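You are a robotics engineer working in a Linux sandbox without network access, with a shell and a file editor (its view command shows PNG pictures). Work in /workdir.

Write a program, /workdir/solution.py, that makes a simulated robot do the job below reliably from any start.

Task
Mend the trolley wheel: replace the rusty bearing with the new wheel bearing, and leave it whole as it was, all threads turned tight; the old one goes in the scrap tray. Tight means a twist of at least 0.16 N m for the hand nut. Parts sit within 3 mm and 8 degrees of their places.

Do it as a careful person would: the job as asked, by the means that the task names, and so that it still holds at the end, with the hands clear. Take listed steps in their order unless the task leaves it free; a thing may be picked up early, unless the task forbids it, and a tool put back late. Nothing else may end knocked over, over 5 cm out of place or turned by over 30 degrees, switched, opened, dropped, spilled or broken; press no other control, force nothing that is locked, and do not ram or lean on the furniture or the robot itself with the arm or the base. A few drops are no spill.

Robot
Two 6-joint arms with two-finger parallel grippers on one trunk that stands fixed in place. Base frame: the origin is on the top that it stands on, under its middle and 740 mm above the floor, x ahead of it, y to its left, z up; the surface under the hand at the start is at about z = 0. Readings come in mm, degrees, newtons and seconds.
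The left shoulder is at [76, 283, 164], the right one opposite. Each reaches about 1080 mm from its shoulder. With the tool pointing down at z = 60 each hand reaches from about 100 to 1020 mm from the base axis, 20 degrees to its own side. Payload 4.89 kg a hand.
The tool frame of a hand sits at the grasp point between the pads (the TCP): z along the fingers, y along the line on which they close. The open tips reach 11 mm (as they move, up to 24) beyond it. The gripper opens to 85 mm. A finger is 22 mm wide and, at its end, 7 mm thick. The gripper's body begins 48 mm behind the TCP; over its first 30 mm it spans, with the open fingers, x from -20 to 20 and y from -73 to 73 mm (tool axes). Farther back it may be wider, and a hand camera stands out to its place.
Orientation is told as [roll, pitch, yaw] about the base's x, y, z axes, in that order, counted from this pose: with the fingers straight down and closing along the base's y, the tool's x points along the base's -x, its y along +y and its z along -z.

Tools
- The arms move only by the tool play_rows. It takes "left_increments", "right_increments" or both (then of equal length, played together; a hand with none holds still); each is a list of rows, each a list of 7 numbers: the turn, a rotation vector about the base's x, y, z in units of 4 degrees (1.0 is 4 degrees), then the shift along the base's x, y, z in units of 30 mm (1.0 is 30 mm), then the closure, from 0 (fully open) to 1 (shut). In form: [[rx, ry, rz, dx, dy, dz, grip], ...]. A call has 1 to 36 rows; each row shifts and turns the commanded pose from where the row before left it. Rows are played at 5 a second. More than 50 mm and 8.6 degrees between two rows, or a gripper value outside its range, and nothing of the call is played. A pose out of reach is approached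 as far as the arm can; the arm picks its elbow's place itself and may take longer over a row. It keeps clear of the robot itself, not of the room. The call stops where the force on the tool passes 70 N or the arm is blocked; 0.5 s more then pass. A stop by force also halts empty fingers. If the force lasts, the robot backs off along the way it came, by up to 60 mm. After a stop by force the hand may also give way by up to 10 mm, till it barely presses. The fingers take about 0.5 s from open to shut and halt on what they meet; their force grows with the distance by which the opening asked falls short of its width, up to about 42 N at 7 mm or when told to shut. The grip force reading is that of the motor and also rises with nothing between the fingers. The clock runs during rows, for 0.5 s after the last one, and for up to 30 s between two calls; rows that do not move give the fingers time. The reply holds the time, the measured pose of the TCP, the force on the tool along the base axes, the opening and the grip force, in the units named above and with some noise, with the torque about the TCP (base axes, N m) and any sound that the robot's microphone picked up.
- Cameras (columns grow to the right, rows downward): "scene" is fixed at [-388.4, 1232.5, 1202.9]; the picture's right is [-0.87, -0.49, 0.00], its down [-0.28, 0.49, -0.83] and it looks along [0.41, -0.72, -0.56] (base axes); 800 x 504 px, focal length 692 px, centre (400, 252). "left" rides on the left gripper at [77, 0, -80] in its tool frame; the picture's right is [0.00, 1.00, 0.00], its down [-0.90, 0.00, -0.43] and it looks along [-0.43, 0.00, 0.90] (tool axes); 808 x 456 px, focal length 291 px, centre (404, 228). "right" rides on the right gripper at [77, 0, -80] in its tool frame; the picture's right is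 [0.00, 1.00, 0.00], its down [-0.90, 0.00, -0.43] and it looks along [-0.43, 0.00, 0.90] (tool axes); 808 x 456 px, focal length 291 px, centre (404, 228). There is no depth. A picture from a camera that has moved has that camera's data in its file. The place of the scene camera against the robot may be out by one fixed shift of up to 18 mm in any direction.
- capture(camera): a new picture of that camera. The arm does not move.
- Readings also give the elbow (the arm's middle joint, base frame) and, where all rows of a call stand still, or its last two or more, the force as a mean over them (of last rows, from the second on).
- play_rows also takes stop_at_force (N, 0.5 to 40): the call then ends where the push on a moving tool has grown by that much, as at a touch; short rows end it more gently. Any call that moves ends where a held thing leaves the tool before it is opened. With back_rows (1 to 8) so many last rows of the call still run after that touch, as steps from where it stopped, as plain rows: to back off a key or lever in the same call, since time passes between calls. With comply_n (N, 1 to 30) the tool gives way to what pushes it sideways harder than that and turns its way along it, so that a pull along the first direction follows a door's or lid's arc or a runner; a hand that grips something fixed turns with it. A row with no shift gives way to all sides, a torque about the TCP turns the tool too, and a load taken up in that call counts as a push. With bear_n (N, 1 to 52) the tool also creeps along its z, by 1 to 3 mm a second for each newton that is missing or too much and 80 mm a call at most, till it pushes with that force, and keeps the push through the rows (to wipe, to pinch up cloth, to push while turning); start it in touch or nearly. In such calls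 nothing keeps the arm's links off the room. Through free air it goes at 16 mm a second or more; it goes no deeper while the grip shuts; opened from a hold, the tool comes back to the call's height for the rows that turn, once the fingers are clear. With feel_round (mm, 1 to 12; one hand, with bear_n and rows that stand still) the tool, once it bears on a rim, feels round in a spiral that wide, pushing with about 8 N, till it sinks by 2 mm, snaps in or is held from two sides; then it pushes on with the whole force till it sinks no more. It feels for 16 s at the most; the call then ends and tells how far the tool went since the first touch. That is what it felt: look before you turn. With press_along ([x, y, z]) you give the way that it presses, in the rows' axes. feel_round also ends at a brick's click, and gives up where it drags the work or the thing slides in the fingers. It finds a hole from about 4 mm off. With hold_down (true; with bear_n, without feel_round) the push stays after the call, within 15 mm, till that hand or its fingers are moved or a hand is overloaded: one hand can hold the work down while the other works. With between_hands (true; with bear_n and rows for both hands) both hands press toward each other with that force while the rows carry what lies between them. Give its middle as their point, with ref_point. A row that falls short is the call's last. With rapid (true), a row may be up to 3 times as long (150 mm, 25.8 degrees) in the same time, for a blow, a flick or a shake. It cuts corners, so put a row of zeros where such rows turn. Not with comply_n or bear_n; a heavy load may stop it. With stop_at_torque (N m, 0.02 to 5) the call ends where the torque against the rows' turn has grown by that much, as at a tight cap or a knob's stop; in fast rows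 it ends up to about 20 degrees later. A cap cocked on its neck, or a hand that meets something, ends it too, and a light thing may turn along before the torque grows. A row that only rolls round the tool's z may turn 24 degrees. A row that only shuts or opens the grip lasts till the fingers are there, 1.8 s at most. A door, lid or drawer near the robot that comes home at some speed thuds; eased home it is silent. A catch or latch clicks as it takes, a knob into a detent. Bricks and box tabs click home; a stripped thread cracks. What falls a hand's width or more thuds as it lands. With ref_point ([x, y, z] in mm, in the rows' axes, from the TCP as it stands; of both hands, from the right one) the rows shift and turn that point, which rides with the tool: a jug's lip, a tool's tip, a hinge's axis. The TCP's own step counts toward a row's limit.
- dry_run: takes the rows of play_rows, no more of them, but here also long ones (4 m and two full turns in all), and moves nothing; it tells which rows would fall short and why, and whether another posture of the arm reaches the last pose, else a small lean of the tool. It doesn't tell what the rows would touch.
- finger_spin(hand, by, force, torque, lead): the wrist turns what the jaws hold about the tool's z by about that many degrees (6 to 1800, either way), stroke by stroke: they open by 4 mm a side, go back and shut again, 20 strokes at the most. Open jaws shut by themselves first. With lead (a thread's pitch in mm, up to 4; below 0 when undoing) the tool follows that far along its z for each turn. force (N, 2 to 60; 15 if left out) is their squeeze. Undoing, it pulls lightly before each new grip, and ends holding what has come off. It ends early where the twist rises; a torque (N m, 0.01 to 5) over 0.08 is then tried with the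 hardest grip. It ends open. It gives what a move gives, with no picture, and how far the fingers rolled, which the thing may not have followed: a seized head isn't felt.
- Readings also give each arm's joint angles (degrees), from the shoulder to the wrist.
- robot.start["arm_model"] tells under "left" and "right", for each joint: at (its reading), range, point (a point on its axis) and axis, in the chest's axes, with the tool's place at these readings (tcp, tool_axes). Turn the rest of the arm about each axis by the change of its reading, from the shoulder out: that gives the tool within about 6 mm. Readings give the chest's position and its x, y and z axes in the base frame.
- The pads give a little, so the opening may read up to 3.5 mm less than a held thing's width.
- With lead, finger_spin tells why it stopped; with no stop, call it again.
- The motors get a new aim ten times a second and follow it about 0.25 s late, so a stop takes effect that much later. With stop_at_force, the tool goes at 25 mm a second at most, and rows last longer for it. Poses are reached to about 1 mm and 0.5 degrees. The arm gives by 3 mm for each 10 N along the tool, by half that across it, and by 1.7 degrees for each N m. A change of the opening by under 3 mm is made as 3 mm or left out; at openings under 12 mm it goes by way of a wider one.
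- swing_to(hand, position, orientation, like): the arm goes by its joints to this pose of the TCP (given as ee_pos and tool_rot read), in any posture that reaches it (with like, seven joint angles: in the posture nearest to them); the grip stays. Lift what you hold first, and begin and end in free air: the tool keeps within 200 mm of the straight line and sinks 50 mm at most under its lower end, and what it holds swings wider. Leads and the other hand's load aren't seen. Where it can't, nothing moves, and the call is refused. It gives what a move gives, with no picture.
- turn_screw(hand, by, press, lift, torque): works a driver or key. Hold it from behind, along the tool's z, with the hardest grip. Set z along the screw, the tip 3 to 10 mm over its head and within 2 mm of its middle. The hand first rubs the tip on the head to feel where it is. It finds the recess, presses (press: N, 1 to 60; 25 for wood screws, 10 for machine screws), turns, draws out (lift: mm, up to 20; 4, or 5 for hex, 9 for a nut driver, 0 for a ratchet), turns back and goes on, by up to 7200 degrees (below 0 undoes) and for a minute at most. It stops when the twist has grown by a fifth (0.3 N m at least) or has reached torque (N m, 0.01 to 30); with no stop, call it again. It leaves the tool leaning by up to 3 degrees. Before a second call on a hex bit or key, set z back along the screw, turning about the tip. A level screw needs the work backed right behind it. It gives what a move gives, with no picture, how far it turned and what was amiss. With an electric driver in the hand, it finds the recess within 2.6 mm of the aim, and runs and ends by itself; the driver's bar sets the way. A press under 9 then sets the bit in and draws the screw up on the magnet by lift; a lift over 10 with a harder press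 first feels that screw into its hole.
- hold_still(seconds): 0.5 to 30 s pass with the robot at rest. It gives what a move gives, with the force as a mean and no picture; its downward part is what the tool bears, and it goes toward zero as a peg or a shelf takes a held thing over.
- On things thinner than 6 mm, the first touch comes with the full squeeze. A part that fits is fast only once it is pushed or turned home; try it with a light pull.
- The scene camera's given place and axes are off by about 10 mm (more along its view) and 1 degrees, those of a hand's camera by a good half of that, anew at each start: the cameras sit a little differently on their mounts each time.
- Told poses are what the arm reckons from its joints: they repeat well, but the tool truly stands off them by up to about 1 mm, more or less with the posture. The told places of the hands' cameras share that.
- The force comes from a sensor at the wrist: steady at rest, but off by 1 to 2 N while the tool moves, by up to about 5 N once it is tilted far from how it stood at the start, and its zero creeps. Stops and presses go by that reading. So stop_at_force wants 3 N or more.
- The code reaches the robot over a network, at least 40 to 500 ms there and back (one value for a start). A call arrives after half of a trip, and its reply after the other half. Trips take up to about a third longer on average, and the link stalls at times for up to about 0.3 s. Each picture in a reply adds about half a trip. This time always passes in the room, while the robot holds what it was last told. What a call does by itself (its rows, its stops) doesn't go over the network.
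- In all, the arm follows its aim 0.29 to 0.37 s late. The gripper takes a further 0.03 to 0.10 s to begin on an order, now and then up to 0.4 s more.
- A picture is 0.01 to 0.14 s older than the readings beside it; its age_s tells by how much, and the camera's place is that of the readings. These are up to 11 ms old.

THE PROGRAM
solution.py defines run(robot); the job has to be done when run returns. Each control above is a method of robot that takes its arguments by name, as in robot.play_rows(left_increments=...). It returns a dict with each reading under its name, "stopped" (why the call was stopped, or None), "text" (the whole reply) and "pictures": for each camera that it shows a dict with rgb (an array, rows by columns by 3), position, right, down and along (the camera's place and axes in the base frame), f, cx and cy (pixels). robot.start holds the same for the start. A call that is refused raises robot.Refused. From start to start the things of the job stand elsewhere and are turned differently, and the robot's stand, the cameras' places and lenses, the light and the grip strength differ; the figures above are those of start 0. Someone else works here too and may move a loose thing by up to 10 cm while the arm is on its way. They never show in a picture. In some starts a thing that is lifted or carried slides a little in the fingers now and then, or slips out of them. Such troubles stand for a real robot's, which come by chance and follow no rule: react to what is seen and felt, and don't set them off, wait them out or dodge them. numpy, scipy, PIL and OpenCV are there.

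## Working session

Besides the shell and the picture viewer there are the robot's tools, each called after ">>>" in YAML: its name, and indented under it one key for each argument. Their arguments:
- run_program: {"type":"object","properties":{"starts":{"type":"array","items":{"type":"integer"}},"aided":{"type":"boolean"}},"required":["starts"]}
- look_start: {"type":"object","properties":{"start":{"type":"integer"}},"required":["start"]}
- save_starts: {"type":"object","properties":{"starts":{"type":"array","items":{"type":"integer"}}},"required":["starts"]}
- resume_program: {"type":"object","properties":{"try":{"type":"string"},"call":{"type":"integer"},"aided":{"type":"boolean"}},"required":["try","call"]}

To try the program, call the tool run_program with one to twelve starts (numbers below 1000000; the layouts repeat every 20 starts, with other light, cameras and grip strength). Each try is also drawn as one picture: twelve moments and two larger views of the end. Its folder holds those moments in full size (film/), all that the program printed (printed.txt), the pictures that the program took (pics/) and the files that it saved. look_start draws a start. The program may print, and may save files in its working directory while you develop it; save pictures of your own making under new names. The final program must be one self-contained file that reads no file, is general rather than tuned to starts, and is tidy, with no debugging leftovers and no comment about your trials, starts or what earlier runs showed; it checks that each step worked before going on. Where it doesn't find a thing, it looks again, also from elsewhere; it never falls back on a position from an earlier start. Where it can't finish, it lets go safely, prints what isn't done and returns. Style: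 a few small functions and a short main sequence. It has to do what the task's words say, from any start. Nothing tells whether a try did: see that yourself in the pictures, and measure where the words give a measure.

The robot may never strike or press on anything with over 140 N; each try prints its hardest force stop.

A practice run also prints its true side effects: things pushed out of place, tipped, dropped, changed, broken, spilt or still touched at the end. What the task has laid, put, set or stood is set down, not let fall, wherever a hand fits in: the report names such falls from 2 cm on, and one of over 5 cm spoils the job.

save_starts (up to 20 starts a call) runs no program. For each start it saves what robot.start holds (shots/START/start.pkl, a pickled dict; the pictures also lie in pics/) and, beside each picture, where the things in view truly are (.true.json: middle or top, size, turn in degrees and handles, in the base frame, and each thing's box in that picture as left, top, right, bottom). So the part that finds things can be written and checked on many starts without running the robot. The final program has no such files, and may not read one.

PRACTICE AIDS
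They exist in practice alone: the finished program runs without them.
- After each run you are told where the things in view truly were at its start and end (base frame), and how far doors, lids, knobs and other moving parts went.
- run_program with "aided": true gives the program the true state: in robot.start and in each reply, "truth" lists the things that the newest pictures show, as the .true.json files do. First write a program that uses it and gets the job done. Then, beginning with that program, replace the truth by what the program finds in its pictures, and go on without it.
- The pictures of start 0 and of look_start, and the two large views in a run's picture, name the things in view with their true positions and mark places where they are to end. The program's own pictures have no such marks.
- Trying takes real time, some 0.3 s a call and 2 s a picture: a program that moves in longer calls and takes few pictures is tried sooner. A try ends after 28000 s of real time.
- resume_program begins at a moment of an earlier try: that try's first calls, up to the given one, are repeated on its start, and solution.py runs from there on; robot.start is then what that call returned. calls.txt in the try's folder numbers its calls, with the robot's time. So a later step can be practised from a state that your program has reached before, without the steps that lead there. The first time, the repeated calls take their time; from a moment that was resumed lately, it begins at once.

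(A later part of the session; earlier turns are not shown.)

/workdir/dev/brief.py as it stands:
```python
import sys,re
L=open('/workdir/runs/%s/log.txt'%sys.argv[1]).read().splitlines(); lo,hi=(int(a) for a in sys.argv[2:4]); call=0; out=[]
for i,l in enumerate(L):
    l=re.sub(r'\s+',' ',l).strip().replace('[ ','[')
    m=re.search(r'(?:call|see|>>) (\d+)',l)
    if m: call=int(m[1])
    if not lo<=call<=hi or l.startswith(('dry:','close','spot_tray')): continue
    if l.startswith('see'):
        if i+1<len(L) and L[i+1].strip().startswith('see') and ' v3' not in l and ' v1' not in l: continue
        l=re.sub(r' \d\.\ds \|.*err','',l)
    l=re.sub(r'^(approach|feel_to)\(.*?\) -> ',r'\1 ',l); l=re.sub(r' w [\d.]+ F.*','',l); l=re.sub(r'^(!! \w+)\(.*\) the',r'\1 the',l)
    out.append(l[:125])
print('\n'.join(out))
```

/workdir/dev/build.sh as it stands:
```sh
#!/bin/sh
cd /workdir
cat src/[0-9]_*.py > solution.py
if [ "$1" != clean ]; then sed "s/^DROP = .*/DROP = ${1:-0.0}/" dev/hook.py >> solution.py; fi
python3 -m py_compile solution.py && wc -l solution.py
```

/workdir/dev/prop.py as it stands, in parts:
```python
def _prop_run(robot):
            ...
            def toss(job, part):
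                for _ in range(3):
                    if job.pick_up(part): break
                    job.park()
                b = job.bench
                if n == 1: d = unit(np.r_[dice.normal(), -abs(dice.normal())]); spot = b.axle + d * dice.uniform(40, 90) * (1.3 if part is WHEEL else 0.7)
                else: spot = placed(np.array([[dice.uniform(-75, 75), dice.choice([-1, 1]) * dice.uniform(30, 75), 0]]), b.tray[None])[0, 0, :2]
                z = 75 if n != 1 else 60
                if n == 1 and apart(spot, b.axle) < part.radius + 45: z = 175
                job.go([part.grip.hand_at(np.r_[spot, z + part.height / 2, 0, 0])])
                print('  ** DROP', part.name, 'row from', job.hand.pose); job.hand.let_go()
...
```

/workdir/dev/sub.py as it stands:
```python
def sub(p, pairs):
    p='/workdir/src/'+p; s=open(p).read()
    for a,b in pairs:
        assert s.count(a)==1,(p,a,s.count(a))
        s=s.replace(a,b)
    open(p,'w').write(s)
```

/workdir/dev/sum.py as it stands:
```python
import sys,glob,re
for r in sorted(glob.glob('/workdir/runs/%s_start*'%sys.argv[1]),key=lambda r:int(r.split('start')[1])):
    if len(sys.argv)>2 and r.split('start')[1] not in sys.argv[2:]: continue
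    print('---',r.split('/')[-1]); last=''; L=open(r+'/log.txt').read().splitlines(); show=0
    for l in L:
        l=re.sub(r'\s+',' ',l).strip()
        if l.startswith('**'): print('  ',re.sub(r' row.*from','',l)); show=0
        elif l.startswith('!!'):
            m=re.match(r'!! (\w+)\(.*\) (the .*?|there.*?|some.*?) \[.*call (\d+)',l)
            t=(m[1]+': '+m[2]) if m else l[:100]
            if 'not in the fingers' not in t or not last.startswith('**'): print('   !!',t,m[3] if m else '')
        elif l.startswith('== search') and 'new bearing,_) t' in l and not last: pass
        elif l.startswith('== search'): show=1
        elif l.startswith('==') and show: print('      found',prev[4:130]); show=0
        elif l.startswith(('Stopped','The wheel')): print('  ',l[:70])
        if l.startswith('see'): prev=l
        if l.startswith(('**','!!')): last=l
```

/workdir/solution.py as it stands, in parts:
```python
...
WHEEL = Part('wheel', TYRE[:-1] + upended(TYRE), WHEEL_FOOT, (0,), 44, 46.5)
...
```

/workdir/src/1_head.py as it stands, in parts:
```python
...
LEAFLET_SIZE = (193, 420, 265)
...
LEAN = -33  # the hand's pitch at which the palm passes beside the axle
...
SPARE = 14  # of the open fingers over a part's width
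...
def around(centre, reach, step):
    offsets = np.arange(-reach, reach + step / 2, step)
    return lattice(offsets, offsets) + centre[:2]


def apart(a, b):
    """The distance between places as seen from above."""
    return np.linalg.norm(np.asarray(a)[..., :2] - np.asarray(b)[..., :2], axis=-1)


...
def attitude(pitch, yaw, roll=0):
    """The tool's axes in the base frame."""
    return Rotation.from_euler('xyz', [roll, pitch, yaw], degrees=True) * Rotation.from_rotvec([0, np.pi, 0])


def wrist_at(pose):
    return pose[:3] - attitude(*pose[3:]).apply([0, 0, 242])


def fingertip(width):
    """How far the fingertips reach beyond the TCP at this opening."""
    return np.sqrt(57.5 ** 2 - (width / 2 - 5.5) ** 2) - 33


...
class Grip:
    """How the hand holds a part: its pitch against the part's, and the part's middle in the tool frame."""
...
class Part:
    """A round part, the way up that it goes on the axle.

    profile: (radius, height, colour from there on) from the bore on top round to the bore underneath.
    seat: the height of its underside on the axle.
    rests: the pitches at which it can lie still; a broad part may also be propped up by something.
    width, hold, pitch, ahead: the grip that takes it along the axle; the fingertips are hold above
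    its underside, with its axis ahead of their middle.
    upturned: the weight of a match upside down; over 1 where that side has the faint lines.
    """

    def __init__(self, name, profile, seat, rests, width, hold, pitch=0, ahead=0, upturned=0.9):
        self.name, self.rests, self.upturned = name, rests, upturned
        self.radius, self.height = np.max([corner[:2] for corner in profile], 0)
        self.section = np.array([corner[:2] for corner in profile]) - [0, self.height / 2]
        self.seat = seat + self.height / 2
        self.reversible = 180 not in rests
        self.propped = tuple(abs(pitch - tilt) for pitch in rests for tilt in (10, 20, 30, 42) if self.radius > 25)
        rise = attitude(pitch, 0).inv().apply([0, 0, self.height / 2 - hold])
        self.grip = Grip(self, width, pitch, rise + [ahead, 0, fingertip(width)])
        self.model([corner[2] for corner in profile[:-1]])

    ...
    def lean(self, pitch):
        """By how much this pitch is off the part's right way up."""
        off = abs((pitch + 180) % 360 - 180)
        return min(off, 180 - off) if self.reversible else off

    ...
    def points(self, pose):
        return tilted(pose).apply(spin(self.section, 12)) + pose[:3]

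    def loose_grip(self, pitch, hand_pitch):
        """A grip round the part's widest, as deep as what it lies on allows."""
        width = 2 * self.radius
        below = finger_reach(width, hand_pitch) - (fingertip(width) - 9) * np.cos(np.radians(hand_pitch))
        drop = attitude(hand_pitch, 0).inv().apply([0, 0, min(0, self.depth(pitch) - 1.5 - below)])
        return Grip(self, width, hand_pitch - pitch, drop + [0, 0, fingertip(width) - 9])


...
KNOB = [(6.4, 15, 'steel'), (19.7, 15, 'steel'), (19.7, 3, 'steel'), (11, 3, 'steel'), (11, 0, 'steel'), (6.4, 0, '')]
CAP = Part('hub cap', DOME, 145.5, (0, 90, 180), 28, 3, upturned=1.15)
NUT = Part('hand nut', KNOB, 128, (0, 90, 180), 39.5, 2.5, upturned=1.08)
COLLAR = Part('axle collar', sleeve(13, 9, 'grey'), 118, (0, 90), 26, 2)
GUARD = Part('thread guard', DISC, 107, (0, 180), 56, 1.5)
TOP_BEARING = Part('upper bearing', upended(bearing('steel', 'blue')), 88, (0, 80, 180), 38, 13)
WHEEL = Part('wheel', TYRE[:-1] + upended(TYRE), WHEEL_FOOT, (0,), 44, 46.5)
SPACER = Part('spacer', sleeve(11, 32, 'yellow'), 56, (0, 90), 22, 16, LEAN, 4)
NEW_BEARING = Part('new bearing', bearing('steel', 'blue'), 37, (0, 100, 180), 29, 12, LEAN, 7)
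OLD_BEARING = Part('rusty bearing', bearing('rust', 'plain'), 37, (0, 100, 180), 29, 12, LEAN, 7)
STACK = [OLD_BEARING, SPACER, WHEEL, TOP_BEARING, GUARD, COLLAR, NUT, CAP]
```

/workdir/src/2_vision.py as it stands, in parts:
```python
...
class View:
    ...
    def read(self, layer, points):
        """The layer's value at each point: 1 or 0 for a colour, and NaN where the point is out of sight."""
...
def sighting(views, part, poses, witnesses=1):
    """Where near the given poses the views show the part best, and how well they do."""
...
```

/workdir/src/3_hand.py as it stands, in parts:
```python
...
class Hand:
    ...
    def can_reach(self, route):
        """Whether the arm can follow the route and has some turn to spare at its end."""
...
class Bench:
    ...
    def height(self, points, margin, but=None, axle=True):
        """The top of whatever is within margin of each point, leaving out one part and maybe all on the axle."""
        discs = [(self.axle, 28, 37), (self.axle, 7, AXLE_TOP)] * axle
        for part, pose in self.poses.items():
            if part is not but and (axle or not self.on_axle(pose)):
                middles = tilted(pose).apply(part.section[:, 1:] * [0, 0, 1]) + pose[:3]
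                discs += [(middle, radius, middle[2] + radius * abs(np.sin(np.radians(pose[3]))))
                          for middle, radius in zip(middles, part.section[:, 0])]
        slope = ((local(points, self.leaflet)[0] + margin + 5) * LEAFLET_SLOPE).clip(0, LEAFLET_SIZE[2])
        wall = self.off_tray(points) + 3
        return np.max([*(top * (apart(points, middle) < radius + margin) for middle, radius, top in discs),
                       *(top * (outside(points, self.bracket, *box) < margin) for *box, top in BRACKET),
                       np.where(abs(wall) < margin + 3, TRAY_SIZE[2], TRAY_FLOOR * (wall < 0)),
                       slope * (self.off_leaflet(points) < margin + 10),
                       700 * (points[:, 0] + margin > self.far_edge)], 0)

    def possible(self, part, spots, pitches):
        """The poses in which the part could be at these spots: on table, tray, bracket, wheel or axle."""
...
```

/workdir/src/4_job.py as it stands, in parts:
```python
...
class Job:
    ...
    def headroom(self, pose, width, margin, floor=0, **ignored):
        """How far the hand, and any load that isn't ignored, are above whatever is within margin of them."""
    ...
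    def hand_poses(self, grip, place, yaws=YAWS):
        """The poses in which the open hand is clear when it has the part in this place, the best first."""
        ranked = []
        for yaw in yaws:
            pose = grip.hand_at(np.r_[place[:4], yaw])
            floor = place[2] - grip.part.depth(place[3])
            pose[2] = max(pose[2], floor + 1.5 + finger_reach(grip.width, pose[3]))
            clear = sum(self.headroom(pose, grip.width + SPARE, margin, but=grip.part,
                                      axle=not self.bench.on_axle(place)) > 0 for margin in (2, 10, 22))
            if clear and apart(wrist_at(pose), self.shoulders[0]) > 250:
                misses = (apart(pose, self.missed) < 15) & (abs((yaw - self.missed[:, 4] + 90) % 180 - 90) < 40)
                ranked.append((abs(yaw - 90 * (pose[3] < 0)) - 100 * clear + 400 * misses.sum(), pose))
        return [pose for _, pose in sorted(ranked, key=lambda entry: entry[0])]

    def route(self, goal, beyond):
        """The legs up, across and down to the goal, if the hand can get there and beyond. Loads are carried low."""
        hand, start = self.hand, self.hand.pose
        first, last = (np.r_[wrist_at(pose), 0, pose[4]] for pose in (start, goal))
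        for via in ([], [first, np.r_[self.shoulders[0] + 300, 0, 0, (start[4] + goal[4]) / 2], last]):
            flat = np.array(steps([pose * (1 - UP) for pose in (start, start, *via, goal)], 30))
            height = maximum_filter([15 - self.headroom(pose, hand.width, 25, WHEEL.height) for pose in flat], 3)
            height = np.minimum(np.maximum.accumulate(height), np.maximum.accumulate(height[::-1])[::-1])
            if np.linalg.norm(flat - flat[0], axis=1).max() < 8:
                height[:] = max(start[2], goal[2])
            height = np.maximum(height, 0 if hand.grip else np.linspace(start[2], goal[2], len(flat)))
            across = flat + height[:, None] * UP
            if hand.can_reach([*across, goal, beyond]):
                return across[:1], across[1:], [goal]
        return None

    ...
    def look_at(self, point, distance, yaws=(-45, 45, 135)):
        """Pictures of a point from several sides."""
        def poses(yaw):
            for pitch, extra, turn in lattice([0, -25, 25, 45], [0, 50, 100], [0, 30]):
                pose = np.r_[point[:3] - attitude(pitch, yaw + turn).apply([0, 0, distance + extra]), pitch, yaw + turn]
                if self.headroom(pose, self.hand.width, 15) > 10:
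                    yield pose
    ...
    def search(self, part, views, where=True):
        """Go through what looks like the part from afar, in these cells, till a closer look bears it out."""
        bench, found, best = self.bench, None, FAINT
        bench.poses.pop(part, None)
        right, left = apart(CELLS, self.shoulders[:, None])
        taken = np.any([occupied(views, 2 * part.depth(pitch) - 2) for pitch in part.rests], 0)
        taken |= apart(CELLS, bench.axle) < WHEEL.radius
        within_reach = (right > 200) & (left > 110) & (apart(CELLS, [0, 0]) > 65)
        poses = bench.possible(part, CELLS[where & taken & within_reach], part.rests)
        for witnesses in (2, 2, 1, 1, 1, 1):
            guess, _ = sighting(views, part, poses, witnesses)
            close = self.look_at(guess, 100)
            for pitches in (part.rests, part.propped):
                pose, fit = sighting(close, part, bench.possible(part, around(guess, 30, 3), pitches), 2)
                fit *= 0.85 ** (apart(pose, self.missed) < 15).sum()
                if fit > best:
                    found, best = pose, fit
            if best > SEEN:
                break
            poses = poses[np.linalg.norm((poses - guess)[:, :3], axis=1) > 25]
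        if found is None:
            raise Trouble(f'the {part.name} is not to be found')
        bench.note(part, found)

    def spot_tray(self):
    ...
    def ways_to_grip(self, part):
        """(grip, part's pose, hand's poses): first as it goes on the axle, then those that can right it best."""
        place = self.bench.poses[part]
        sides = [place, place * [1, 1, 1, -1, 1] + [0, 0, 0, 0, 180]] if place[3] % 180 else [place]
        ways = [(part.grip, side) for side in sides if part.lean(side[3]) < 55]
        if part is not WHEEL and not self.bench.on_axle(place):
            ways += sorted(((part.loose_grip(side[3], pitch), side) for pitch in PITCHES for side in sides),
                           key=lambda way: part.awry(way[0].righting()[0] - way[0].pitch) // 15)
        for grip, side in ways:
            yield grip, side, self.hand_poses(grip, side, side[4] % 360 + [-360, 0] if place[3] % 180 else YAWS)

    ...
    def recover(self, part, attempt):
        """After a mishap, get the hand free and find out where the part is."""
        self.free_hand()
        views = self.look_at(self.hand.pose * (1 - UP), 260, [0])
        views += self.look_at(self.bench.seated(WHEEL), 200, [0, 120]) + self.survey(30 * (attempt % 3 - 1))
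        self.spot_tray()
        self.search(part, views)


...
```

```bash
cd /workdir; python3 - <<'E'
exec(open('dev/sub.py').read())
sub('4_job.py',[("""            close = self.look_at(guess, 100)
            for pitches in (part.rests, part.propped):
                pose, fit = sighting(close, part, bench.possible(part, around(guess, 30, 3), pitches), 2)
""","""            pose, close = guess, self.look_at(guess, 100)
            for reach, pitches in ((30, part.rests), (12, part.propped)):
                pose, fit = sighting(close, part, bench.possible(part, around(pose, reach, 3), pitches), 2)
"""),
("""        ways = [(part.grip, side) for side in sides if part.lean(side[3]) < 55]
""","""        ways = [(grip, side) for grip in part.grips for side in sides if part.lean(side[3]) < 55]
"""),
("""            if clear and apart(wrist_at(pose), self.shoulders[0]) > 250:
""","""            off_wall = self.headroom(pose, grip.width + SPARE, 30) > -LEAFLET_SIZE[2]
            if clear and off_wall and apart(wrist_at(pose), self.shoulders[0]) > 250:
"""),
("""            if hand.can_reach([*across, goal, beyond]):""","""            if np.isfinite(height).all() and hand.can_reach([*across, goal, beyond]):"""),
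("if self.headroom(pose, self.hand.width, 15) > 10:","if self.headroom(pose, self.hand.width, 30) > 10:")])
sub('1_head.py',[("""    width, hold, pitch, ahead: the grip that takes it along the axle; the fingertips are hold above
    its underside, with its axis ahead of their middle.
""","""    grips: the ways to grip it when it is upright, first the one that takes it along the axle.
"""),
("def __init__(self, name, profile, seat, rests, width, hold, pitch=0, ahead=0, upturned=0.9):","def __init__(self, name, profile, seat, rests, *grips, upturned=0.9):"),
("""        rise = attitude(pitch, 0).inv().apply([0, 0, self.height / 2 - hold])
        self.grip = Grip(self, width, pitch, rise + [ahead, 0, fingertip(width)])
""","""        self.grips = [self.upright_grip(*grip) for grip in grips]
        self.grip = self.grips[0]
"""),
("""    def loose_grip(self, pitch, hand_pitch):""","""    def upright_grip(self, width, hold, pitch=0, ahead=0):
        \"\"\"A grip with the fingertips hold above the part's underside, and its axis ahead of their middle.\"\"\"
        rise = attitude(pitch, 0).inv().apply([0, 0, self.height / 2 - hold])
        return Grip(self, width, pitch, rise + [ahead, 0, fingertip(width)])

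    def loose_grip(self, pitch, hand_pitch):"""),
("(0, 90, 180), 28, 3, upturned","(0, 90, 180), (28, 3), upturned"),
("(0, 90, 180), 39.5, 2.5, upturned","(0, 90, 180), (39.5, 2.5), upturned"),
("(0, 90), 26, 2)","(0, 90), (26, 2))"),
("(0, 180), 56, 1.5)","(0, 180), (56, 1.5), (31, 7))"),
("(0, 80, 180), 38, 13)","(0, 80, 180), (38, 13))"),
("(0,), 44, 46.5)","(0,), (44, 46.5), (44, 47, 20), (44, 47, -20))"),
("(0, 90), 22, 16, LEAN, 4)","(0, 90), (22, 16, LEAN, 4))"),
("'blue'), 37, (0, 100, 180), 29, 12, LEAN, 7)","'blue'), 37, (0, 100, 180), (29, 12, LEAN, 7))"),
("'plain'), 37, (0, 100, 180), 29, 12, LEAN, 7)","'plain'), 37, (0, 100, 180), (29, 12, LEAN, 7))")])
sub('3_hand.py',[("700 * (points[:, 0] + margin > self.far_edge)], 0)","np.where(points[:, 0] + margin > self.far_edge, np.inf, 0)], 0)")])
E
sed -n 8,55p src/4_job.py
```

```text
    def __init__(self, robot):
        self.hand = Hand(robot)
        self.bench = None
        self.missed = np.empty((0, 5))  # the poses in which the hand has tried for a part in vain
        self.shoulders = np.array([robot.start['arm_model'][side]['point'][0][:2] for side in ('right', 'left')])

    def headroom(self, pose, width, margin, floor=0, **ignored):
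        """How far the hand, and any load that isn't ignored, are above whatever is within margin of them."""
        points, radii = arm_points(pose, width, self.shoulders[0])
        if self.hand.grip and not ignored:
            points = np.vstack([points, self.hand.grip.part.points(self.hand.grip.part_at(pose))])
            radii = np.pad(radii, (0, len(points) - len(radii)))
        ground = self.bench.height(points, radii + margin, **ignored) if self.bench else LEAFLET_SIZE[2]
        return (points[:, 2] - radii - np.maximum(ground, floor)).min()

    def hand_poses(self, grip, place, yaws=YAWS):
        """The poses in which the open hand is clear when it has the part in this place, the best first."""
        ranked = []
        for yaw in yaws:
            pose = grip.hand_at(np.r_[place[:4], yaw])
            floor = place[2] - grip.part.depth(place[3])
            pose[2] = max(pose[2], floor + 1.5 + finger_reach(grip.width, pose[3]))
            clear = sum(self.headroom(pose, grip.width + SPARE, margin, but=grip.part,
                                      axle=not self.bench.on_axle(place)) > 0 for margin in (2, 10, 22))
            off_wall = self.headroom(pose, grip.width + SPARE, 30) > -LEAFLET_SIZE[2]
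            if clear and off_wall and apart(wrist_at(pose), self.shoulders[0]) > 250:
                misses = (apart(pose, self.missed) < 15) & (abs((yaw - self.missed[:, 4] + 90) % 180 - 90) < 40)
                ranked.append((abs(yaw - 90 * (pose[3] < 0)) - 100 * clear + 400 * misses.sum(), pose))
        return [pose for _, pose in sorted(ranked, key=lambda entry: entry[0])]

    def route(self, goal, beyond):
        """The legs up, across and down to the goal, if the hand can get there and beyond. Loads are carried low."""
        hand, start = self.hand, self.hand.pose
        first, last = (np.r_[wrist_at(pose), 0, pose[4]] for pose in (start, goal))
        for via in ([], [first, np.r_[self.shoulders[0] + 300, 0, 0, (start[4] + goal[4]) / 2], last]):
            flat = np.array(steps([pose * (1 - UP) for pose in (start, start, *via, goal)], 30))
            height = maximum_filter([15 - self.headroom(pose, hand.width, 25, WHEEL.height) for pose in flat], 3)
            height = np.minimum(np.maximum.accumulate(height), np.maximum.accumulate(height[::-1])[::-1])
            if np.linalg.norm(flat - flat[0], axis=1).max() < 8:
                height[:] = max(start[2], goal[2])
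            height = np.maximum(height, 0 if hand.grip else np.linspace(start[2], goal[2], len(flat)))
            across = flat + height[:, None] * UP
            if np.isfinite(height).all() and hand.can_reach([*across, goal, beyond]):
                return across[:1], across[1:], [goal]
        return None

    def go(self, goals, above=0):
        """Bring the hand so far above the first of the goals that it can reach. Gives that goal, or None."""
```

```bash
cd /workdir; python3 - <<'E'
exec(open('dev/sub.py').read())
sub('4_job.py',[("""            off_wall = self.headroom(pose, grip.width + SPARE, 30) > -LEAFLET_SIZE[2]
""","""            off_wall = np.isfinite(self.headroom(pose, grip.width + SPARE, 30))
"""),
("""            height = maximum_filter([15 - self.headroom(pose, hand.width, 25, WHEEL.height) for pose in flat], 3)
""","""            height = np.array([15 - self.headroom(pose, hand.width, 25, WHEEL.height) for pose in flat])
            if np.isinf(height).any() and not via:
                continue
            height = maximum_filter(height.clip(max=350), 3)
"""),
("if np.isfinite(height).all() and hand.can_reach(","if hand.can_reach(")])
sub('3_hand.py',[("""The top of whatever is within margin of each point, leaving out one part and maybe all on the axle.\"\"\"""","""The top of whatever is within margin of each point, leaving out one part and maybe all on the axle.

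        The wall at the table's far edge has no top.
        \"\"\"""")])
s=open('dev/sum.py').read().replace("if l.startswith('see'): prev=l","if l.startswith('see') and (not show or 'fit' not in prev or show==1 or ' v3' in l and float(re.search(r'fit (\\S+)',l)[1])>float(re.search(r'fit (\\S+)',prev)[1])):\n            prev=l; show=show and (2 if ' v3' in l else 1)").replace("last=''; L=","last=prev=''; L="); open('dev/sum.py','w').write(s)
s=open('dev/prop.py').read().replace("z = 75 if n != 1 else 60","z = 60"); open('dev/prop.py','w').write(s)
E
dev/build.sh 0.0 && cat dev/prop.py >> solution.py
```

```text
1180 solution.py
```

>>> run_program:
  starts: [3,5,9,6]
  aided: true

```text
start 3: the program ran to its end; ended at 1021 s after 642 calls; force stops 0; side effects: none; picture: runs/033_start3/film.png
truly, at the start (base frame, mm): thread guard middle [254.0, 82.0, 113.0], turned -90.0 degrees; spoked wheel middle [254.0, 82.0, 72.0], turned -90.0 degrees; axle collar middle [254.0, 82.0, 123.0], turned -90.0 degrees; hand nut middle [254.0, 82.0, 135.0], turned -90.0 degrees; hub cap middle [254.0, 82.0, 156.0], turned -90.0 degrees; scrap tray top [279.0, -91.0, 4.0], turned -142.0 degrees; leaflet middle [520.0, 115.0, 133.0], turned -90.0 degrees; scrap tray middle [279.0, -91.0, 15.0], turned -142.0 degrees
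truly, at the end (base frame, mm): wheel bearing middle [516.0, -340.0, 10.0], turned -90.0 degrees; thread guard middle [254.0, 82.0, 32.0], turned -91.0 degrees; thread guard middle [122.0, 136.0, 6.0], turned 121.0 degrees; spacer tube middle [254.0, 82.0, 72.0], turned -91.0 degrees; spoked wheel middle [403.0, -263.0, 27.0], turned 62.0 degrees; axle collar middle [144.0, -29.0, 5.0], turned -68.0 degrees; hand nut middle [440.0, -395.0, 8.0], turned -164.0 degrees; hub cap middle [316.0, 224.0, 10.0], turned -75.0 degrees; rusty bearing middle [254.0, 82.0, 47.0], turned -91.0 degrees; scrap tray top [282.0, -91.0, 4.0], turned -142.0 degrees; scrap tray middle [282.0, -91.0, 15.0], turned -142.0 degrees; leaflet middle [520.0, 115.0, 133.0], turned -90.0 degrees
The wheel is whole.
end t 1021.3 calls 642 test drops 0 cpu 57

start 5: the program ran to its end; ended at 443 s after 301 calls; force stops 0; side effects: none; picture: runs/033_start5/film.png
truly, at the start (base frame, mm): wheel bearing middle [186.0, -180.0, 10.0], turned 53.0 degrees; thread guard middle [304.0, 82.0, 113.0], turned -90.0 degrees; spoked wheel middle [304.0, 82.0, 72.0], turned -90.0 degrees; axle collar middle [304.0, 82.0, 123.0], turned -90.0 degrees; hand nut middle [304.0, 82.0, 135.0], turned -90.0 degrees; hub cap middle [304.0, 82.0, 156.0], turned -90.0 degrees; scrap tray top [456.0, -131.0, 4.0], turned -3.0 degrees; leaflet middle [552.0, 147.0, 133.0], turned -90.0 degrees; scrap tray middle [456.0, -131.0, 15.0], turned -3.0 degrees
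truly, at the end (base frame, mm): 
Stopped the scrap tray is not to be seen
end t 443.4 calls 301 test drops 0 cpu 16

start 9: the program ran to its end; ended at 931 s after 545 calls; force stops 0; side effects: none; picture: runs/033_start9/film.png
truly, at the start (base frame, mm): wheel bearing middle [290.0, -70.0, 10.0], turned 148.0 degrees; thread guard middle [354.0, 82.0, 32.0], turned -90.0 degrees; thread guard middle [354.0, 82.0, 113.0], turned -90.0 degrees; spoked wheel middle [354.0, 82.0, 72.0], turned -90.0 degrees; axle collar middle [354.0, 82.0, 123.0], turned -90.0 degrees; hand nut middle [354.0, 82.0, 135.0], turned -90.0 degrees; hub cap middle [354.0, 82.0, 156.0], turned -90.0 degrees; scrap tray top [427.0, -229.0, 4.0], turned -84.0 degrees; leaflet middle [600.0, 82.0, 133.0], turned -89.0 degrees; scrap tray middle [427.0, -229.0, 15.0], turned -84.0 degrees
truly, at the end (base frame, mm): 
The wheel is whole.
end t 930.6 calls 545 test drops 0 cpu 44

start 6: the program ran to its end; ended at 695 s after 460 calls; force stops 0; side effects: none; picture: runs/033_start6/film.png
truly, at the start (base frame, mm): thread guard middle [254.0, -18.0, 32.0], turned -90.0 degrees; thread guard middle [254.0, -18.0, 113.0], turned -90.0 degrees; spoked wheel middle [254.0, -18.0, 72.0], turned -90.0 degrees; axle collar middle [254.0, -18.0, 123.0], turned -90.0 degrees; hand nut middle [254.0, -18.0, 135.0], turned -90.0 degrees; hub cap middle [254.0, -18.0, 156.0], turned -90.0 degrees; scrap tray top [366.0, -302.0, 4.0], turned -84.0 degrees; leaflet middle [460.0, 37.0, 133.0], turned -96.0 degrees; scrap tray middle [366.0, -302.0, 15.0], turned -84.0 degrees
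truly, at the end (base frame, mm): 
Stopped the scrap tray is not to be seen
end t 694.6 calls 460 test drops 0 cpu 25
```

```bash
cd /workdir; python3 dev/sum.py 033 | cut -c1-170; python3 - <<'E'
exec(open('dev/sub.py').read())
sub('4_job.py',[("""        self.spot_tray()
        self.search(part, views)
""","""        with suppress(Trouble):  # the part may be lying on it
            self.spot_tray()
        self.search(part, views)
""")])
E
dev/build.sh 0.0 && cat dev/prop.py >> solution.py
```

```text
--- 033_start3
   !! feel_to: the wheel is not in the fingers 162
      found 197 wheel [253.4 81.1 72. 0. 23.4] fit 0.51 v3 0.7s | spoked wheel err [-0.6 0.1 0. ] tilt 0
   ** DROP wheel [233.3 -52.6 128.7 0.1 0.4]
      found 259 wheel [195.2 -21.7 31.8 14.5 136.5] fit 0.44 v3 1.1s | spoked wheel err [ 0.2 -0.7 0.8] tilt 14
      found 305 wheel [195.1 -21.3 31.3 13.3 132.8] fit 0.45 v3 1.1s | spoked wheel err [ 0.1 -0.3 0.3] tilt 14
   ** RECOVERED wheel [ 404. -263.4 27. 0. 9.6]
   ** DROP thread guard [204.5 -73.9 81.2 0.1 -0.1]
      found 369 thread guard [177.7 -27.4 5.5 180. 10.8] fit 0.62 v3 0.5s | thread guard err [ 0.7 0.6 -2.5] tilt 170
   ** RECOVERED thread guard [122.9 133.2 5.5 0. 17.8]
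   ** DROP wheel [191.2 -3.8 243.3 -0.1 0.4]
      found 459 wheel [168.5 -0.7 27. 0. -13.8] fit 0.53 v3 0.7s | spoked wheel err [-0.5 -0.7 0. ] tilt 0
   ** RECOVERED wheel [ 403.8 -263.9 27. 0. 2.1]
   ** DROP thread guard [202.3 67.8 196.5 0.1 0.1]
      found 525 thread guard [164.2 65.2 5.5 180. -34. ] fit 0.64 v3 0.5s | thread guard err [ 0.2 0.2 -0.5] tilt 180
   ** RECOVERED thread guard [122.3 135.5 5.5 0. 4.2]
   ** DROP wheel [ 208.9 -108.7 128.7 -0.1 0.3]
      found 622 wheel [ 165.3 -138. 31.3 13.2 216. ] fit 0.39 v3 1.1s | spoked wheel err [ 0.3 0. -0.7] tilt 14
   ** RECOVERED wheel [ 402.6 -263.9 27. 0. 6.8]
   The wheel is whole.
--- 033_start5
   ** DROP wheel [500.9 -84. 127.9 0.2 0.5]
   !! spot_tray: the scrap tray is not to be seen 219
   !! spot_tray: the scrap tray is not to be seen 258
   !! spot_tray: the scrap tray is not to be seen 297
   ** LOST wheel the scrap tray is not to be seen
   Stopped the scrap tray is not to be seen
--- 033_start6
   !! feel_to: the hand nut is not in the fingers 105
      found 141 hand nut [253.7 -17.4 145.5 0. -8.7] fit 0.45 v3 0.4s | hand nut err [-0.3 0.6 -0.5] tilt 0
   !! feel_to: the wheel is not in the fingers 279
      found 315 wheel [252.8 -17.6 72. 0. -6.6] fit 0.53 v3 0.7s
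   ** DROP wheel [ 338.2 -352.5 128.3 0. 0.3]
   !! spot_tray: the scrap tray is not to be seen 380
   !! spot_tray: the scrap tray is not to be seen 418
   !! spot_tray: the scrap tray is not to be seen 456
   ** LOST wheel the scrap tray is not to be seen
   Stopped the scrap tray is not to be seen
--- 033_start9
      found 80 hand nut [354.3 83. 135.5 0. -6.3] fit 0.50 v3 0.4s | hand nut err [0.3 1. 0.5] tilt 0
   ** DROP wheel [ 493.5 -198.9 128.5 -0.1 -0.1]
      found 241 wheel [ 535.5 -191.5 31.7 11.5 4.4] fit 0.49 v3 1.1s | spoked wheel err [0.5 0.5 0.7] tilt 13
   ** RECOVERED wheel [152.5 112.7 27. 0. 110.6]
   ** DROP thread guard [ 501.4 -287.6 82.1 0. 0.3]
      found 311 thread guard [ 514.5 -286.9 5.5 0. 39.2] fit 0.77 v3 0.4s | thread guard err [-0.5 0.1 -0.5] tilt 0
   ** RECOVERED thread guard [171.9 -95.4 5.5 0. -11. ]
   ** DROP wheel [394.6 12.4 243. 0.1 0. ]
      found 376 wheel [ 382.8 -183.8 32.4 17.4 106.4] fit 0.47 v3 1.1s | spoked wheel err [0.8 0.2 0.4] tilt 163
   ** RECOVERED wheel [151.8 112.5 27. 0. 0.3]
   ** DROP thread guard [316.8 52.2 196.5 -0.1 -0.1]
      found 441 thread guard [239.2 187.2 5.5 180. -4.5] fit 0.65 v3 0.4s | thread guard err [ 0.2 0.2 -0.5] tilt 180
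   ** RECOVERED thread guard [191.9 -97.4 5.5 0. 1.5]
   ** DROP wheel [ 371.4 -283.6 128.6 0. -0.2]
      found 525 wheel [ 324.3 -300.2 27. 0. -23.7] fit 0.56 v3 0.8s | spoked wheel err [ 0.3 -0.2 0. ] tilt 180
   ** RECOVERED wheel [151.3 112.7 27. 0. 26.8]
   The wheel is whole.
1181 solution.py
```

>>> run_program:
  starts: [5,6,13,14]
  aided: true

```text
start 5: the program ran to its end; ended at 887 s after 594 calls; force stops 0; side effects: none; picture: runs/034_start5/film.png
truly, at the start (base frame, mm): wheel bearing middle [186.0, -180.0, 10.0], turned 53.0 degrees; thread guard middle [304.0, 82.0, 113.0], turned -90.0 degrees; spoked wheel middle [304.0, 82.0, 72.0], turned -90.0 degrees; axle collar middle [304.0, 82.0, 123.0], turned -90.0 degrees; hand nut middle [304.0, 82.0, 135.0], turned -90.0 degrees; hub cap middle [304.0, 82.0, 156.0], turned -90.0 degrees; scrap tray top [456.0, -131.0, 4.0], turned -3.0 degrees; leaflet middle [552.0, 147.0, 133.0], turned -90.0 degrees; scrap tray middle [456.0, -131.0, 15.0], turned -3.0 degrees
truly, at the end (base frame, mm): wheel bearing middle [186.0, -180.0, 10.0], turned 53.0 degrees; wheel bearing middle [178.0, -22.0, 10.0], turned -90.0 degrees; thread guard middle [304.0, 82.0, 32.0], turned -91.0 degrees; thread guard middle [261.0, 2.0, 10.0], turned -70.0 degrees; spacer tube middle [304.0, 82.0, 72.0], turned -92.0 degrees; spoked wheel middle [421.0, -306.0, 27.0], turned -30.0 degrees; axle collar middle [352.0, 236.0, 5.0], turned -90.0 degrees; hand nut middle [315.0, -125.0, 8.0], turned -143.0 degrees; hub cap middle [258.0, -86.0, 10.0], turned -70.0 degrees; rusty bearing middle [304.0, 82.0, 47.0], turned -91.0 degrees; scrap tray top [454.0, -142.0, 4.0], turned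 -7.0 degrees; scrap tray middle [454.0, -142.0, 15.0], turned -7.0 degrees; leaflet middle [603.0, 172.0, 133.0], turned -90.0 degrees
Stopped the thread guard is out of reach
end t 887.1 calls 594 test drops 0 cpu 51

start 6: the program ran to its end; ended at 1069 s after 701 calls; force stops 0; side effects: none; picture: runs/034_start6/film.png
truly, at the start (base frame, mm): thread guard middle [254.0, -18.0, 32.0], turned -90.0 degrees; thread guard middle [254.0, -18.0, 113.0], turned -90.0 degrees; spoked wheel middle [254.0, -18.0, 72.0], turned -90.0 degrees; axle collar middle [254.0, -18.0, 123.0], turned -90.0 degrees; hand nut middle [254.0, -18.0, 135.0], turned -90.0 degrees; hub cap middle [254.0, -18.0, 156.0], turned -90.0 degrees; scrap tray top [366.0, -302.0, 4.0], turned -84.0 degrees; leaflet middle [460.0, 37.0, 133.0], turned -96.0 degrees; scrap tray middle [366.0, -302.0, 15.0], turned -84.0 degrees
truly, at the end (base frame, mm): wheel bearing middle [51.0, -163.0, 10.0], turned -113.0 degrees; wheel bearing middle [245.0, -172.0, 10.0], turned -158.0 degrees; thread guard middle [254.0, -17.0, 32.0], turned -91.0 degrees; thread guard middle [440.0, -445.0, 6.0], turned 48.0 degrees; spacer tube middle [254.0, -18.0, 72.0], turned -92.0 degrees; spoked wheel middle [125.0, 120.0, 27.0], turned -92.0 degrees; axle collar middle [521.0, -340.0, 5.0], turned 149.0 degrees; hand nut middle [137.0, -113.0, 8.0], turned -166.0 degrees; hub cap middle [265.0, 148.0, 10.0], turned -90.0 degrees; rusty bearing middle [254.0, -18.0, 47.0], turned -92.0 degrees; scrap tray top [367.0, -304.0, 4.0], turned -85.0 degrees; leaflet middle [463.0, 47.0, 133.0], turned -96.0 degrees
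The wheel is whole.
end t 1068.5 calls 701 test drops 0 cpu 64

start 13: the program ran to its end; ended at 1069 s after 681 calls; force stops 0; side effects: none; picture: runs/034_start13/film.png
truly, at the start (base frame, mm): wheel bearing middle [221.0, -72.0, 10.0], turned -79.0 degrees; wheel bearing middle [254.0, 82.0, 98.0], turned -90.0 degrees; thread guard middle [254.0, 82.0, 32.0], turned -90.0 degrees; thread guard middle [254.0, 82.0, 113.0], turned -90.0 degrees; spoked wheel middle [254.0, 82.0, 72.0], turned -90.0 degrees; axle collar middle [254.0, 82.0, 123.0], turned -90.0 degrees; hand nut middle [254.0, 82.0, 135.0], turned -90.0 degrees; hub cap middle [254.0, 82.0, 156.0], turned -90.0 degrees; leaflet middle [493.0, 22.0, 133.0], turned -91.0 degrees
truly, at the end (base frame, mm): wheel bearing middle [221.0, -72.0, 10.0], turned -79.0 degrees; thread guard middle [254.0, 82.0, 32.0], turned -91.0 degrees; spacer tube middle [254.0, 82.0, 72.0], turned -92.0 degrees; spoked wheel middle [463.0, -344.0, 27.0], turned -78.0 degrees; axle collar middle [303.0, 224.0, 5.0], turned -60.0 degrees; hand nut middle [309.0, -43.0, 8.0], turned -175.0 degrees; hub cap middle [301.0, -157.0, 10.0], turned -82.0 degrees; rusty bearing middle [254.0, 82.0, 47.0], turned -91.0 degrees; scrap tray middle [265.0, -261.0, 15.0], turned -174.0 degrees; leaflet middle [523.0, 19.0, 133.0], turned -85.0 degrees
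The wheel is whole.
end t 1068.7 calls 681 test drops 0 cpu 64

start 14: the program ran to its end; ended at 1115 s after 666 calls; force stops 0; side effects: none; picture: runs/034_start14/film.png
truly, at the start (base frame, mm): thread guard middle [254.0, 82.0, 113.0], turned -90.0 degrees; spoked wheel middle [254.0, 82.0, 72.0], turned -90.0 degrees; axle collar middle [254.0, 82.0, 123.0], turned -90.0 degrees; hand nut middle [254.0, 82.0, 135.0], turned -90.0 degrees; hub cap middle [254.0, 82.0, 156.0], turned -90.0 degrees; scrap tray top [205.0, -115.0, 4.0], turned 93.0 degrees; leaflet middle [489.0, 151.0, 133.0], turned -87.0 degrees
truly, at the end (base frame, mm): wheel bearing middle [68.0, -113.0, 10.0], turned 27.0 degrees; thread guard middle [254.0, 82.0, 32.0], turned -90.0 degrees; spacer tube middle [254.0, 82.0, 72.0], turned -90.0 degrees; spoked wheel middle [398.0, -1.0, 30.0], turned -118.0 degrees; axle collar middle [308.0, -117.0, 5.0], turned -90.0 degrees; hub cap middle [303.0, -52.0, 10.0], turned -120.0 degrees; rusty bearing middle [254.0, 82.0, 47.0], turned -90.0 degrees; scrap tray top [219.0, -108.0, 4.0], turned 89.0 degrees; leaflet middle [525.0, 153.0, 133.0], turned -82.0 degrees; scrap tray middle [219.0, -108.0, 15.0], turned 89.0 degrees
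Stopped the wheel is not to be found
end t 1115.0 calls 666 test drops 0 cpu 106
```

```bash
cd /workdir; python3 dev/sum.py 034 5 14 13| cut -c1-170; python3 dev/brief.py 034_start14 410 700 | grep -v "v4\|v7" | head -30
```

```text
--- 034_start5
   ** DROP wheel [503.5 -83.9 128.3 0.1 -0.3]
   !! spot_tray: the scrap tray is not to be seen 218
      found 227 wheel [ 499.1 -126.7 42.1 12.6 33.9] fit 0.49 v3 1.0s | spoked wheel err [ 1.1 0.3 -0.9] tilt 14
   ** RECOVERED wheel [ 424.1 -293.1 27. 0. 82.8]
   ** DROP thread guard [ 405. -161.4 81.3 0.1 -0.2]
      found 317 thread guard [ 404.8 -160.3 33.1 14.1 277.4] fit 0.50 v3 0.6s
      found 364 thread guard [ 404.2 -160.6 33.7 14.3 327.8] fit 0.48 v3 0.6s
   ** RECOVERED thread guard [139.5 112. 5.5 0. -19.4]
   ** DROP wheel [229. 6.4 243.5 0.1 -0.2]
      found 427 wheel [216. 3.9 28.9 5.3 52.4] fit 0.46 v3 1.2s | spoked wheel err [ 1. -0.1 -0.1] tilt 6
      found 451 wheel [218. 5.3 27. 0. 20.9] fit 0.45 v3 0.9s | spoked wheel err [ 3. 1.3 -2. ] tilt 6
   ** RECOVERED wheel [ 420.9 -305.8 27. 0. 16.2]
   ** DROP thread guard [320.4 40.1 196.3 0. -0.1]
      found 516 thread guard [261.8 2.2 10.7 159. 49.4] fit 0.63 v3 0.6s | thread guard err [0.8 0.2 0.7] tilt 165
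   !! approach: the thread guard is out of reach 516
      found 552 thread guard [262.1 2.4 10.8 158.7 50.8] fit 0.63 v3 0.5s | thread guard err [1.1 0.4 0.8] tilt 165
   !! approach: the thread guard is out of reach 552
      found 590 thread guard [262.4 2.3 10.5 160. 48.9] fit 0.64 v3 0.6s | thread guard err [1.4 0.3 0.5] tilt 165
   !! approach: the thread guard is out of reach 590
   ** LOST thread guard the thread guard is out of reach
   Stopped the thread guard is out of reach
--- 034_start13
   ** DROP wheel [ 303.5 -214.1 128.5 0. 0. ]
      found 217 wheel [ 336.2 -171.5 32.1 15.9 72.1] fit 0.48 v3 1.0s
   ** RECOVERED wheel [ 460.2 -343.2 27. 0. -12.8]
   ** DROP thread guard [ 231.6 -243.5 82.2 -0.2 0.3]
      found 283 thread guard [ 232.4 -242.5 33. 15.3 171.4] fit 0.49 v3 0.6s
   !! approach: the thread guard is out of reach 331
      found 331 thread guard [ 231. -242.5 33.8 14.9 279.4] fit 0.50 v3 0.6s
      found 367 thread guard [ 232.4 -242.3 32.8 18.6 186.1] fit 0.46 v3 0.7s
      found 417 thread guard [ 230.2 -243.5 33.8 16.3 13.7] fit 0.47 v3 0.7s
   ** RECOVERED thread guard [108.8 119.9 5.5 0. 16.2]
   ** DROP wheel [305.8 17. 243.6 -0.1 0.2]
      found 480 wheel [ 517.3 -360.6 27. 0. 1.1] fit 0.57 v3 0.9s
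   ** RECOVERED wheel [ 463.8 -344.3 27. 0. -11.4]
   ** DROP thread guard [237.7 39.7 196.6 -0.3 0.1]
      found 545 thread guard [150.5 36.7 5.5 180. 3.9] fit 0.64 v3 0.5s
   ** RECOVERED thread guard [125.5 137.5 5.5 0. -4.1]
   ** DROP wheel [ 304.1 -321.1 128.2 -0.1 0.1]
   !! spot_tray: the scrap tray is not to be seen 632
      found 661 wheel [ 265.2 -275.7 41.8 12.3 107.4] fit 0.46 v3 1.1s
   ** RECOVERED wheel [ 463.7 -344.3 27. 0. -9.8]
   The wheel is whole.
--- 034_start14
   ** DROP wheel [ 157.9 -127.9 128.1 -0.3 0. ]
   !! spot_tray: the scrap tray is not to be seen 220
      found 229 wheel [ 204.2 -106.8 39.4 19.2 13.5] fit 0.46 v3 1.1s | spoked wheel err [ 1.2 0.2 -0.6] tilt 20
   ** RECOVERED wheel [ 388.8 -211.8 27. 0. -5.9]
   ** DROP thread guard [ 169.1 -185.4 81.2 -0.2 0. ]
      found 294 thread guard [ 168. -204.9 5.5 0. -16.3] fit 0.70 v3 0.5s | thread guard err [ 0. 0.1 -0.5] tilt 0
      found 372 thread guard [ 133.6 -267.8 5.5 0. -9.2] fit 0.68 v3 0.5s | thread guard err [ 0.6 0.2 -0.5] tilt 0
   ** RECOVERED thread guard [ 524. -171.5 5.5 0. -6.8]
   ** DROP wheel [304.6 64. 243.9 0.1 -0.2]
   !! search: the wheel is not to be found 496
      found 448 wheel [387.5 2.2 34. 21.5 330.7] fit 0.22 v3 1.0s | spoked wheel err [-10.5 3.2 4. ] tilt 169
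   !! search: the wheel is not to be found 578
      found 531 wheel [386.5 -1.4 27. 0. 10.2] fit 0.21 v3 0.8s | spoked wheel err [-11.5 -0.4 -3. ] tilt 169
   !! search: the wheel is not to be found 662
   ** LOST wheel the wheel is not to be found
   Stopped the wheel is not to be found
== recover(wheel,1) t 662.9 call 413
feel_to False [304.7 64.1 308.9 0.1 -0.2]
== search(wheel,_) t 696.2 call 439
see 448 wheel [387.6 -3.1 27. 0. -1. ] fit 0.21 v3 [-10.4 -2.1 -3. ] tilt 169
see 448 wheel [387.5 2.2 34. 21.5 330.7] fit 0.22 v3 [-10.5 3.2 4. ] tilt 169
see 458 wheel [385.9 -0.6 27. 0. -29. ] fit 0.20 v3 [-12.1 0.4 -3. ] tilt 169
see 458 wheel [386. -5.3 35.4 23. 26.4] fit 0.21 v3 [-12. -4.3 5.4] tilt 169
see 468 wheel [273.6 77.8 33. 0. 11.6] fit 0.10 v3 [19.6 -4.2 1. ] tilt 180
see 468 wheel [276.8 67.4 37.7 17.2 193.7] fit 0.10 v3 [22.8 -14.6 5.7] tilt 180
see 477 wheel [387.6 -4.1 27. 0. -10. ] fit 0.21 v3 [-10.4 -3.1 -3. ] tilt 169
see 477 wheel [383.1 -1.2 37.8 25.6 351.2] fit 0.22 v3 [-14.9 -0.2 7.8] tilt 169
see 487 wheel [274.8 80.7 33. 0. 9.6] fit 0.09 v3 [20.8 -1.3 1. ] tilt 180
see 487 wheel [276.6 71.6 39.7 28. 194.9] fit 0.09 v3 [22.6 -10.4 -7.3] tilt 0
see 496 wheel [271.2 83.1 33. 0. -15.3] fit 0.10 v3 [17.2 1.1 1. ] tilt 180
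see 496 wheel [254.6 88.6 72. 0. 1.3] fit 0.11 v3 [0.6 6.6 0. ] tilt 0
!! search the wheel is not to be found [274.3 60.1 232.4 -0.1 135. ] 57.6 call 496
== recover(wheel,2) t 808.5 call 496
feel_to False [274.3 60. 297.8 -0.1 135. ]
== search(wheel,_) t 846.5 call 522
see 531 wheel [386.5 -1.4 27. 0. 10.2] fit 0.21 v3 [-11.5 -0.4 -3. ] tilt 169
see 531 wheel [383.9 -0.4 37.7 26.2 349.6] fit 0.21 v3 [-14.1 0.6 7.7] tilt 169
see 540 wheel [273.5 76.6 33. 0. -12.2] fit 0.11 v3 [19.5 -5.4 1. ] tilt 180
see 540 wheel [278.5 65.7 34.5 19.9 160.7] fit 0.11 v3 [24.5 -16.3 2.5] tilt 180
see 550 wheel [269.2 62.9 33. 0. -27.9] fit 0.12 v3 [15.2 -19.1 1. ] tilt 180
see 550 wheel [262.6 60.9 54.4 52.9 -3. ] fit 0.11 v3 [8.6 -21.1 7.4] tilt 0
see 559 wheel [268.8 65.9 33. 0. -6. ] fit 0.10 v3 [14.8 -16.1 1. ] tilt 180
see 559 wheel [261.5 65.1 57.8 61.4 3.5] fit 0.12 v3 [7.5 -16.9 10.8] tilt 0
see 569 wheel [386.2 0.2 27. 0. -5.9] fit 0.19 v3 [-11.8 1.2 -3. ] tilt 169
see 569 wheel [386.7 -14.8 45.6 34. 73.1] fit 0.19 v3 [-11.3 -13.8 15.6] tilt 169
see 578 wheel [260.8 95.9 33. 0. -9.5] fit 0.10 v3 [6.8 13.9 1. ] tilt 180
```

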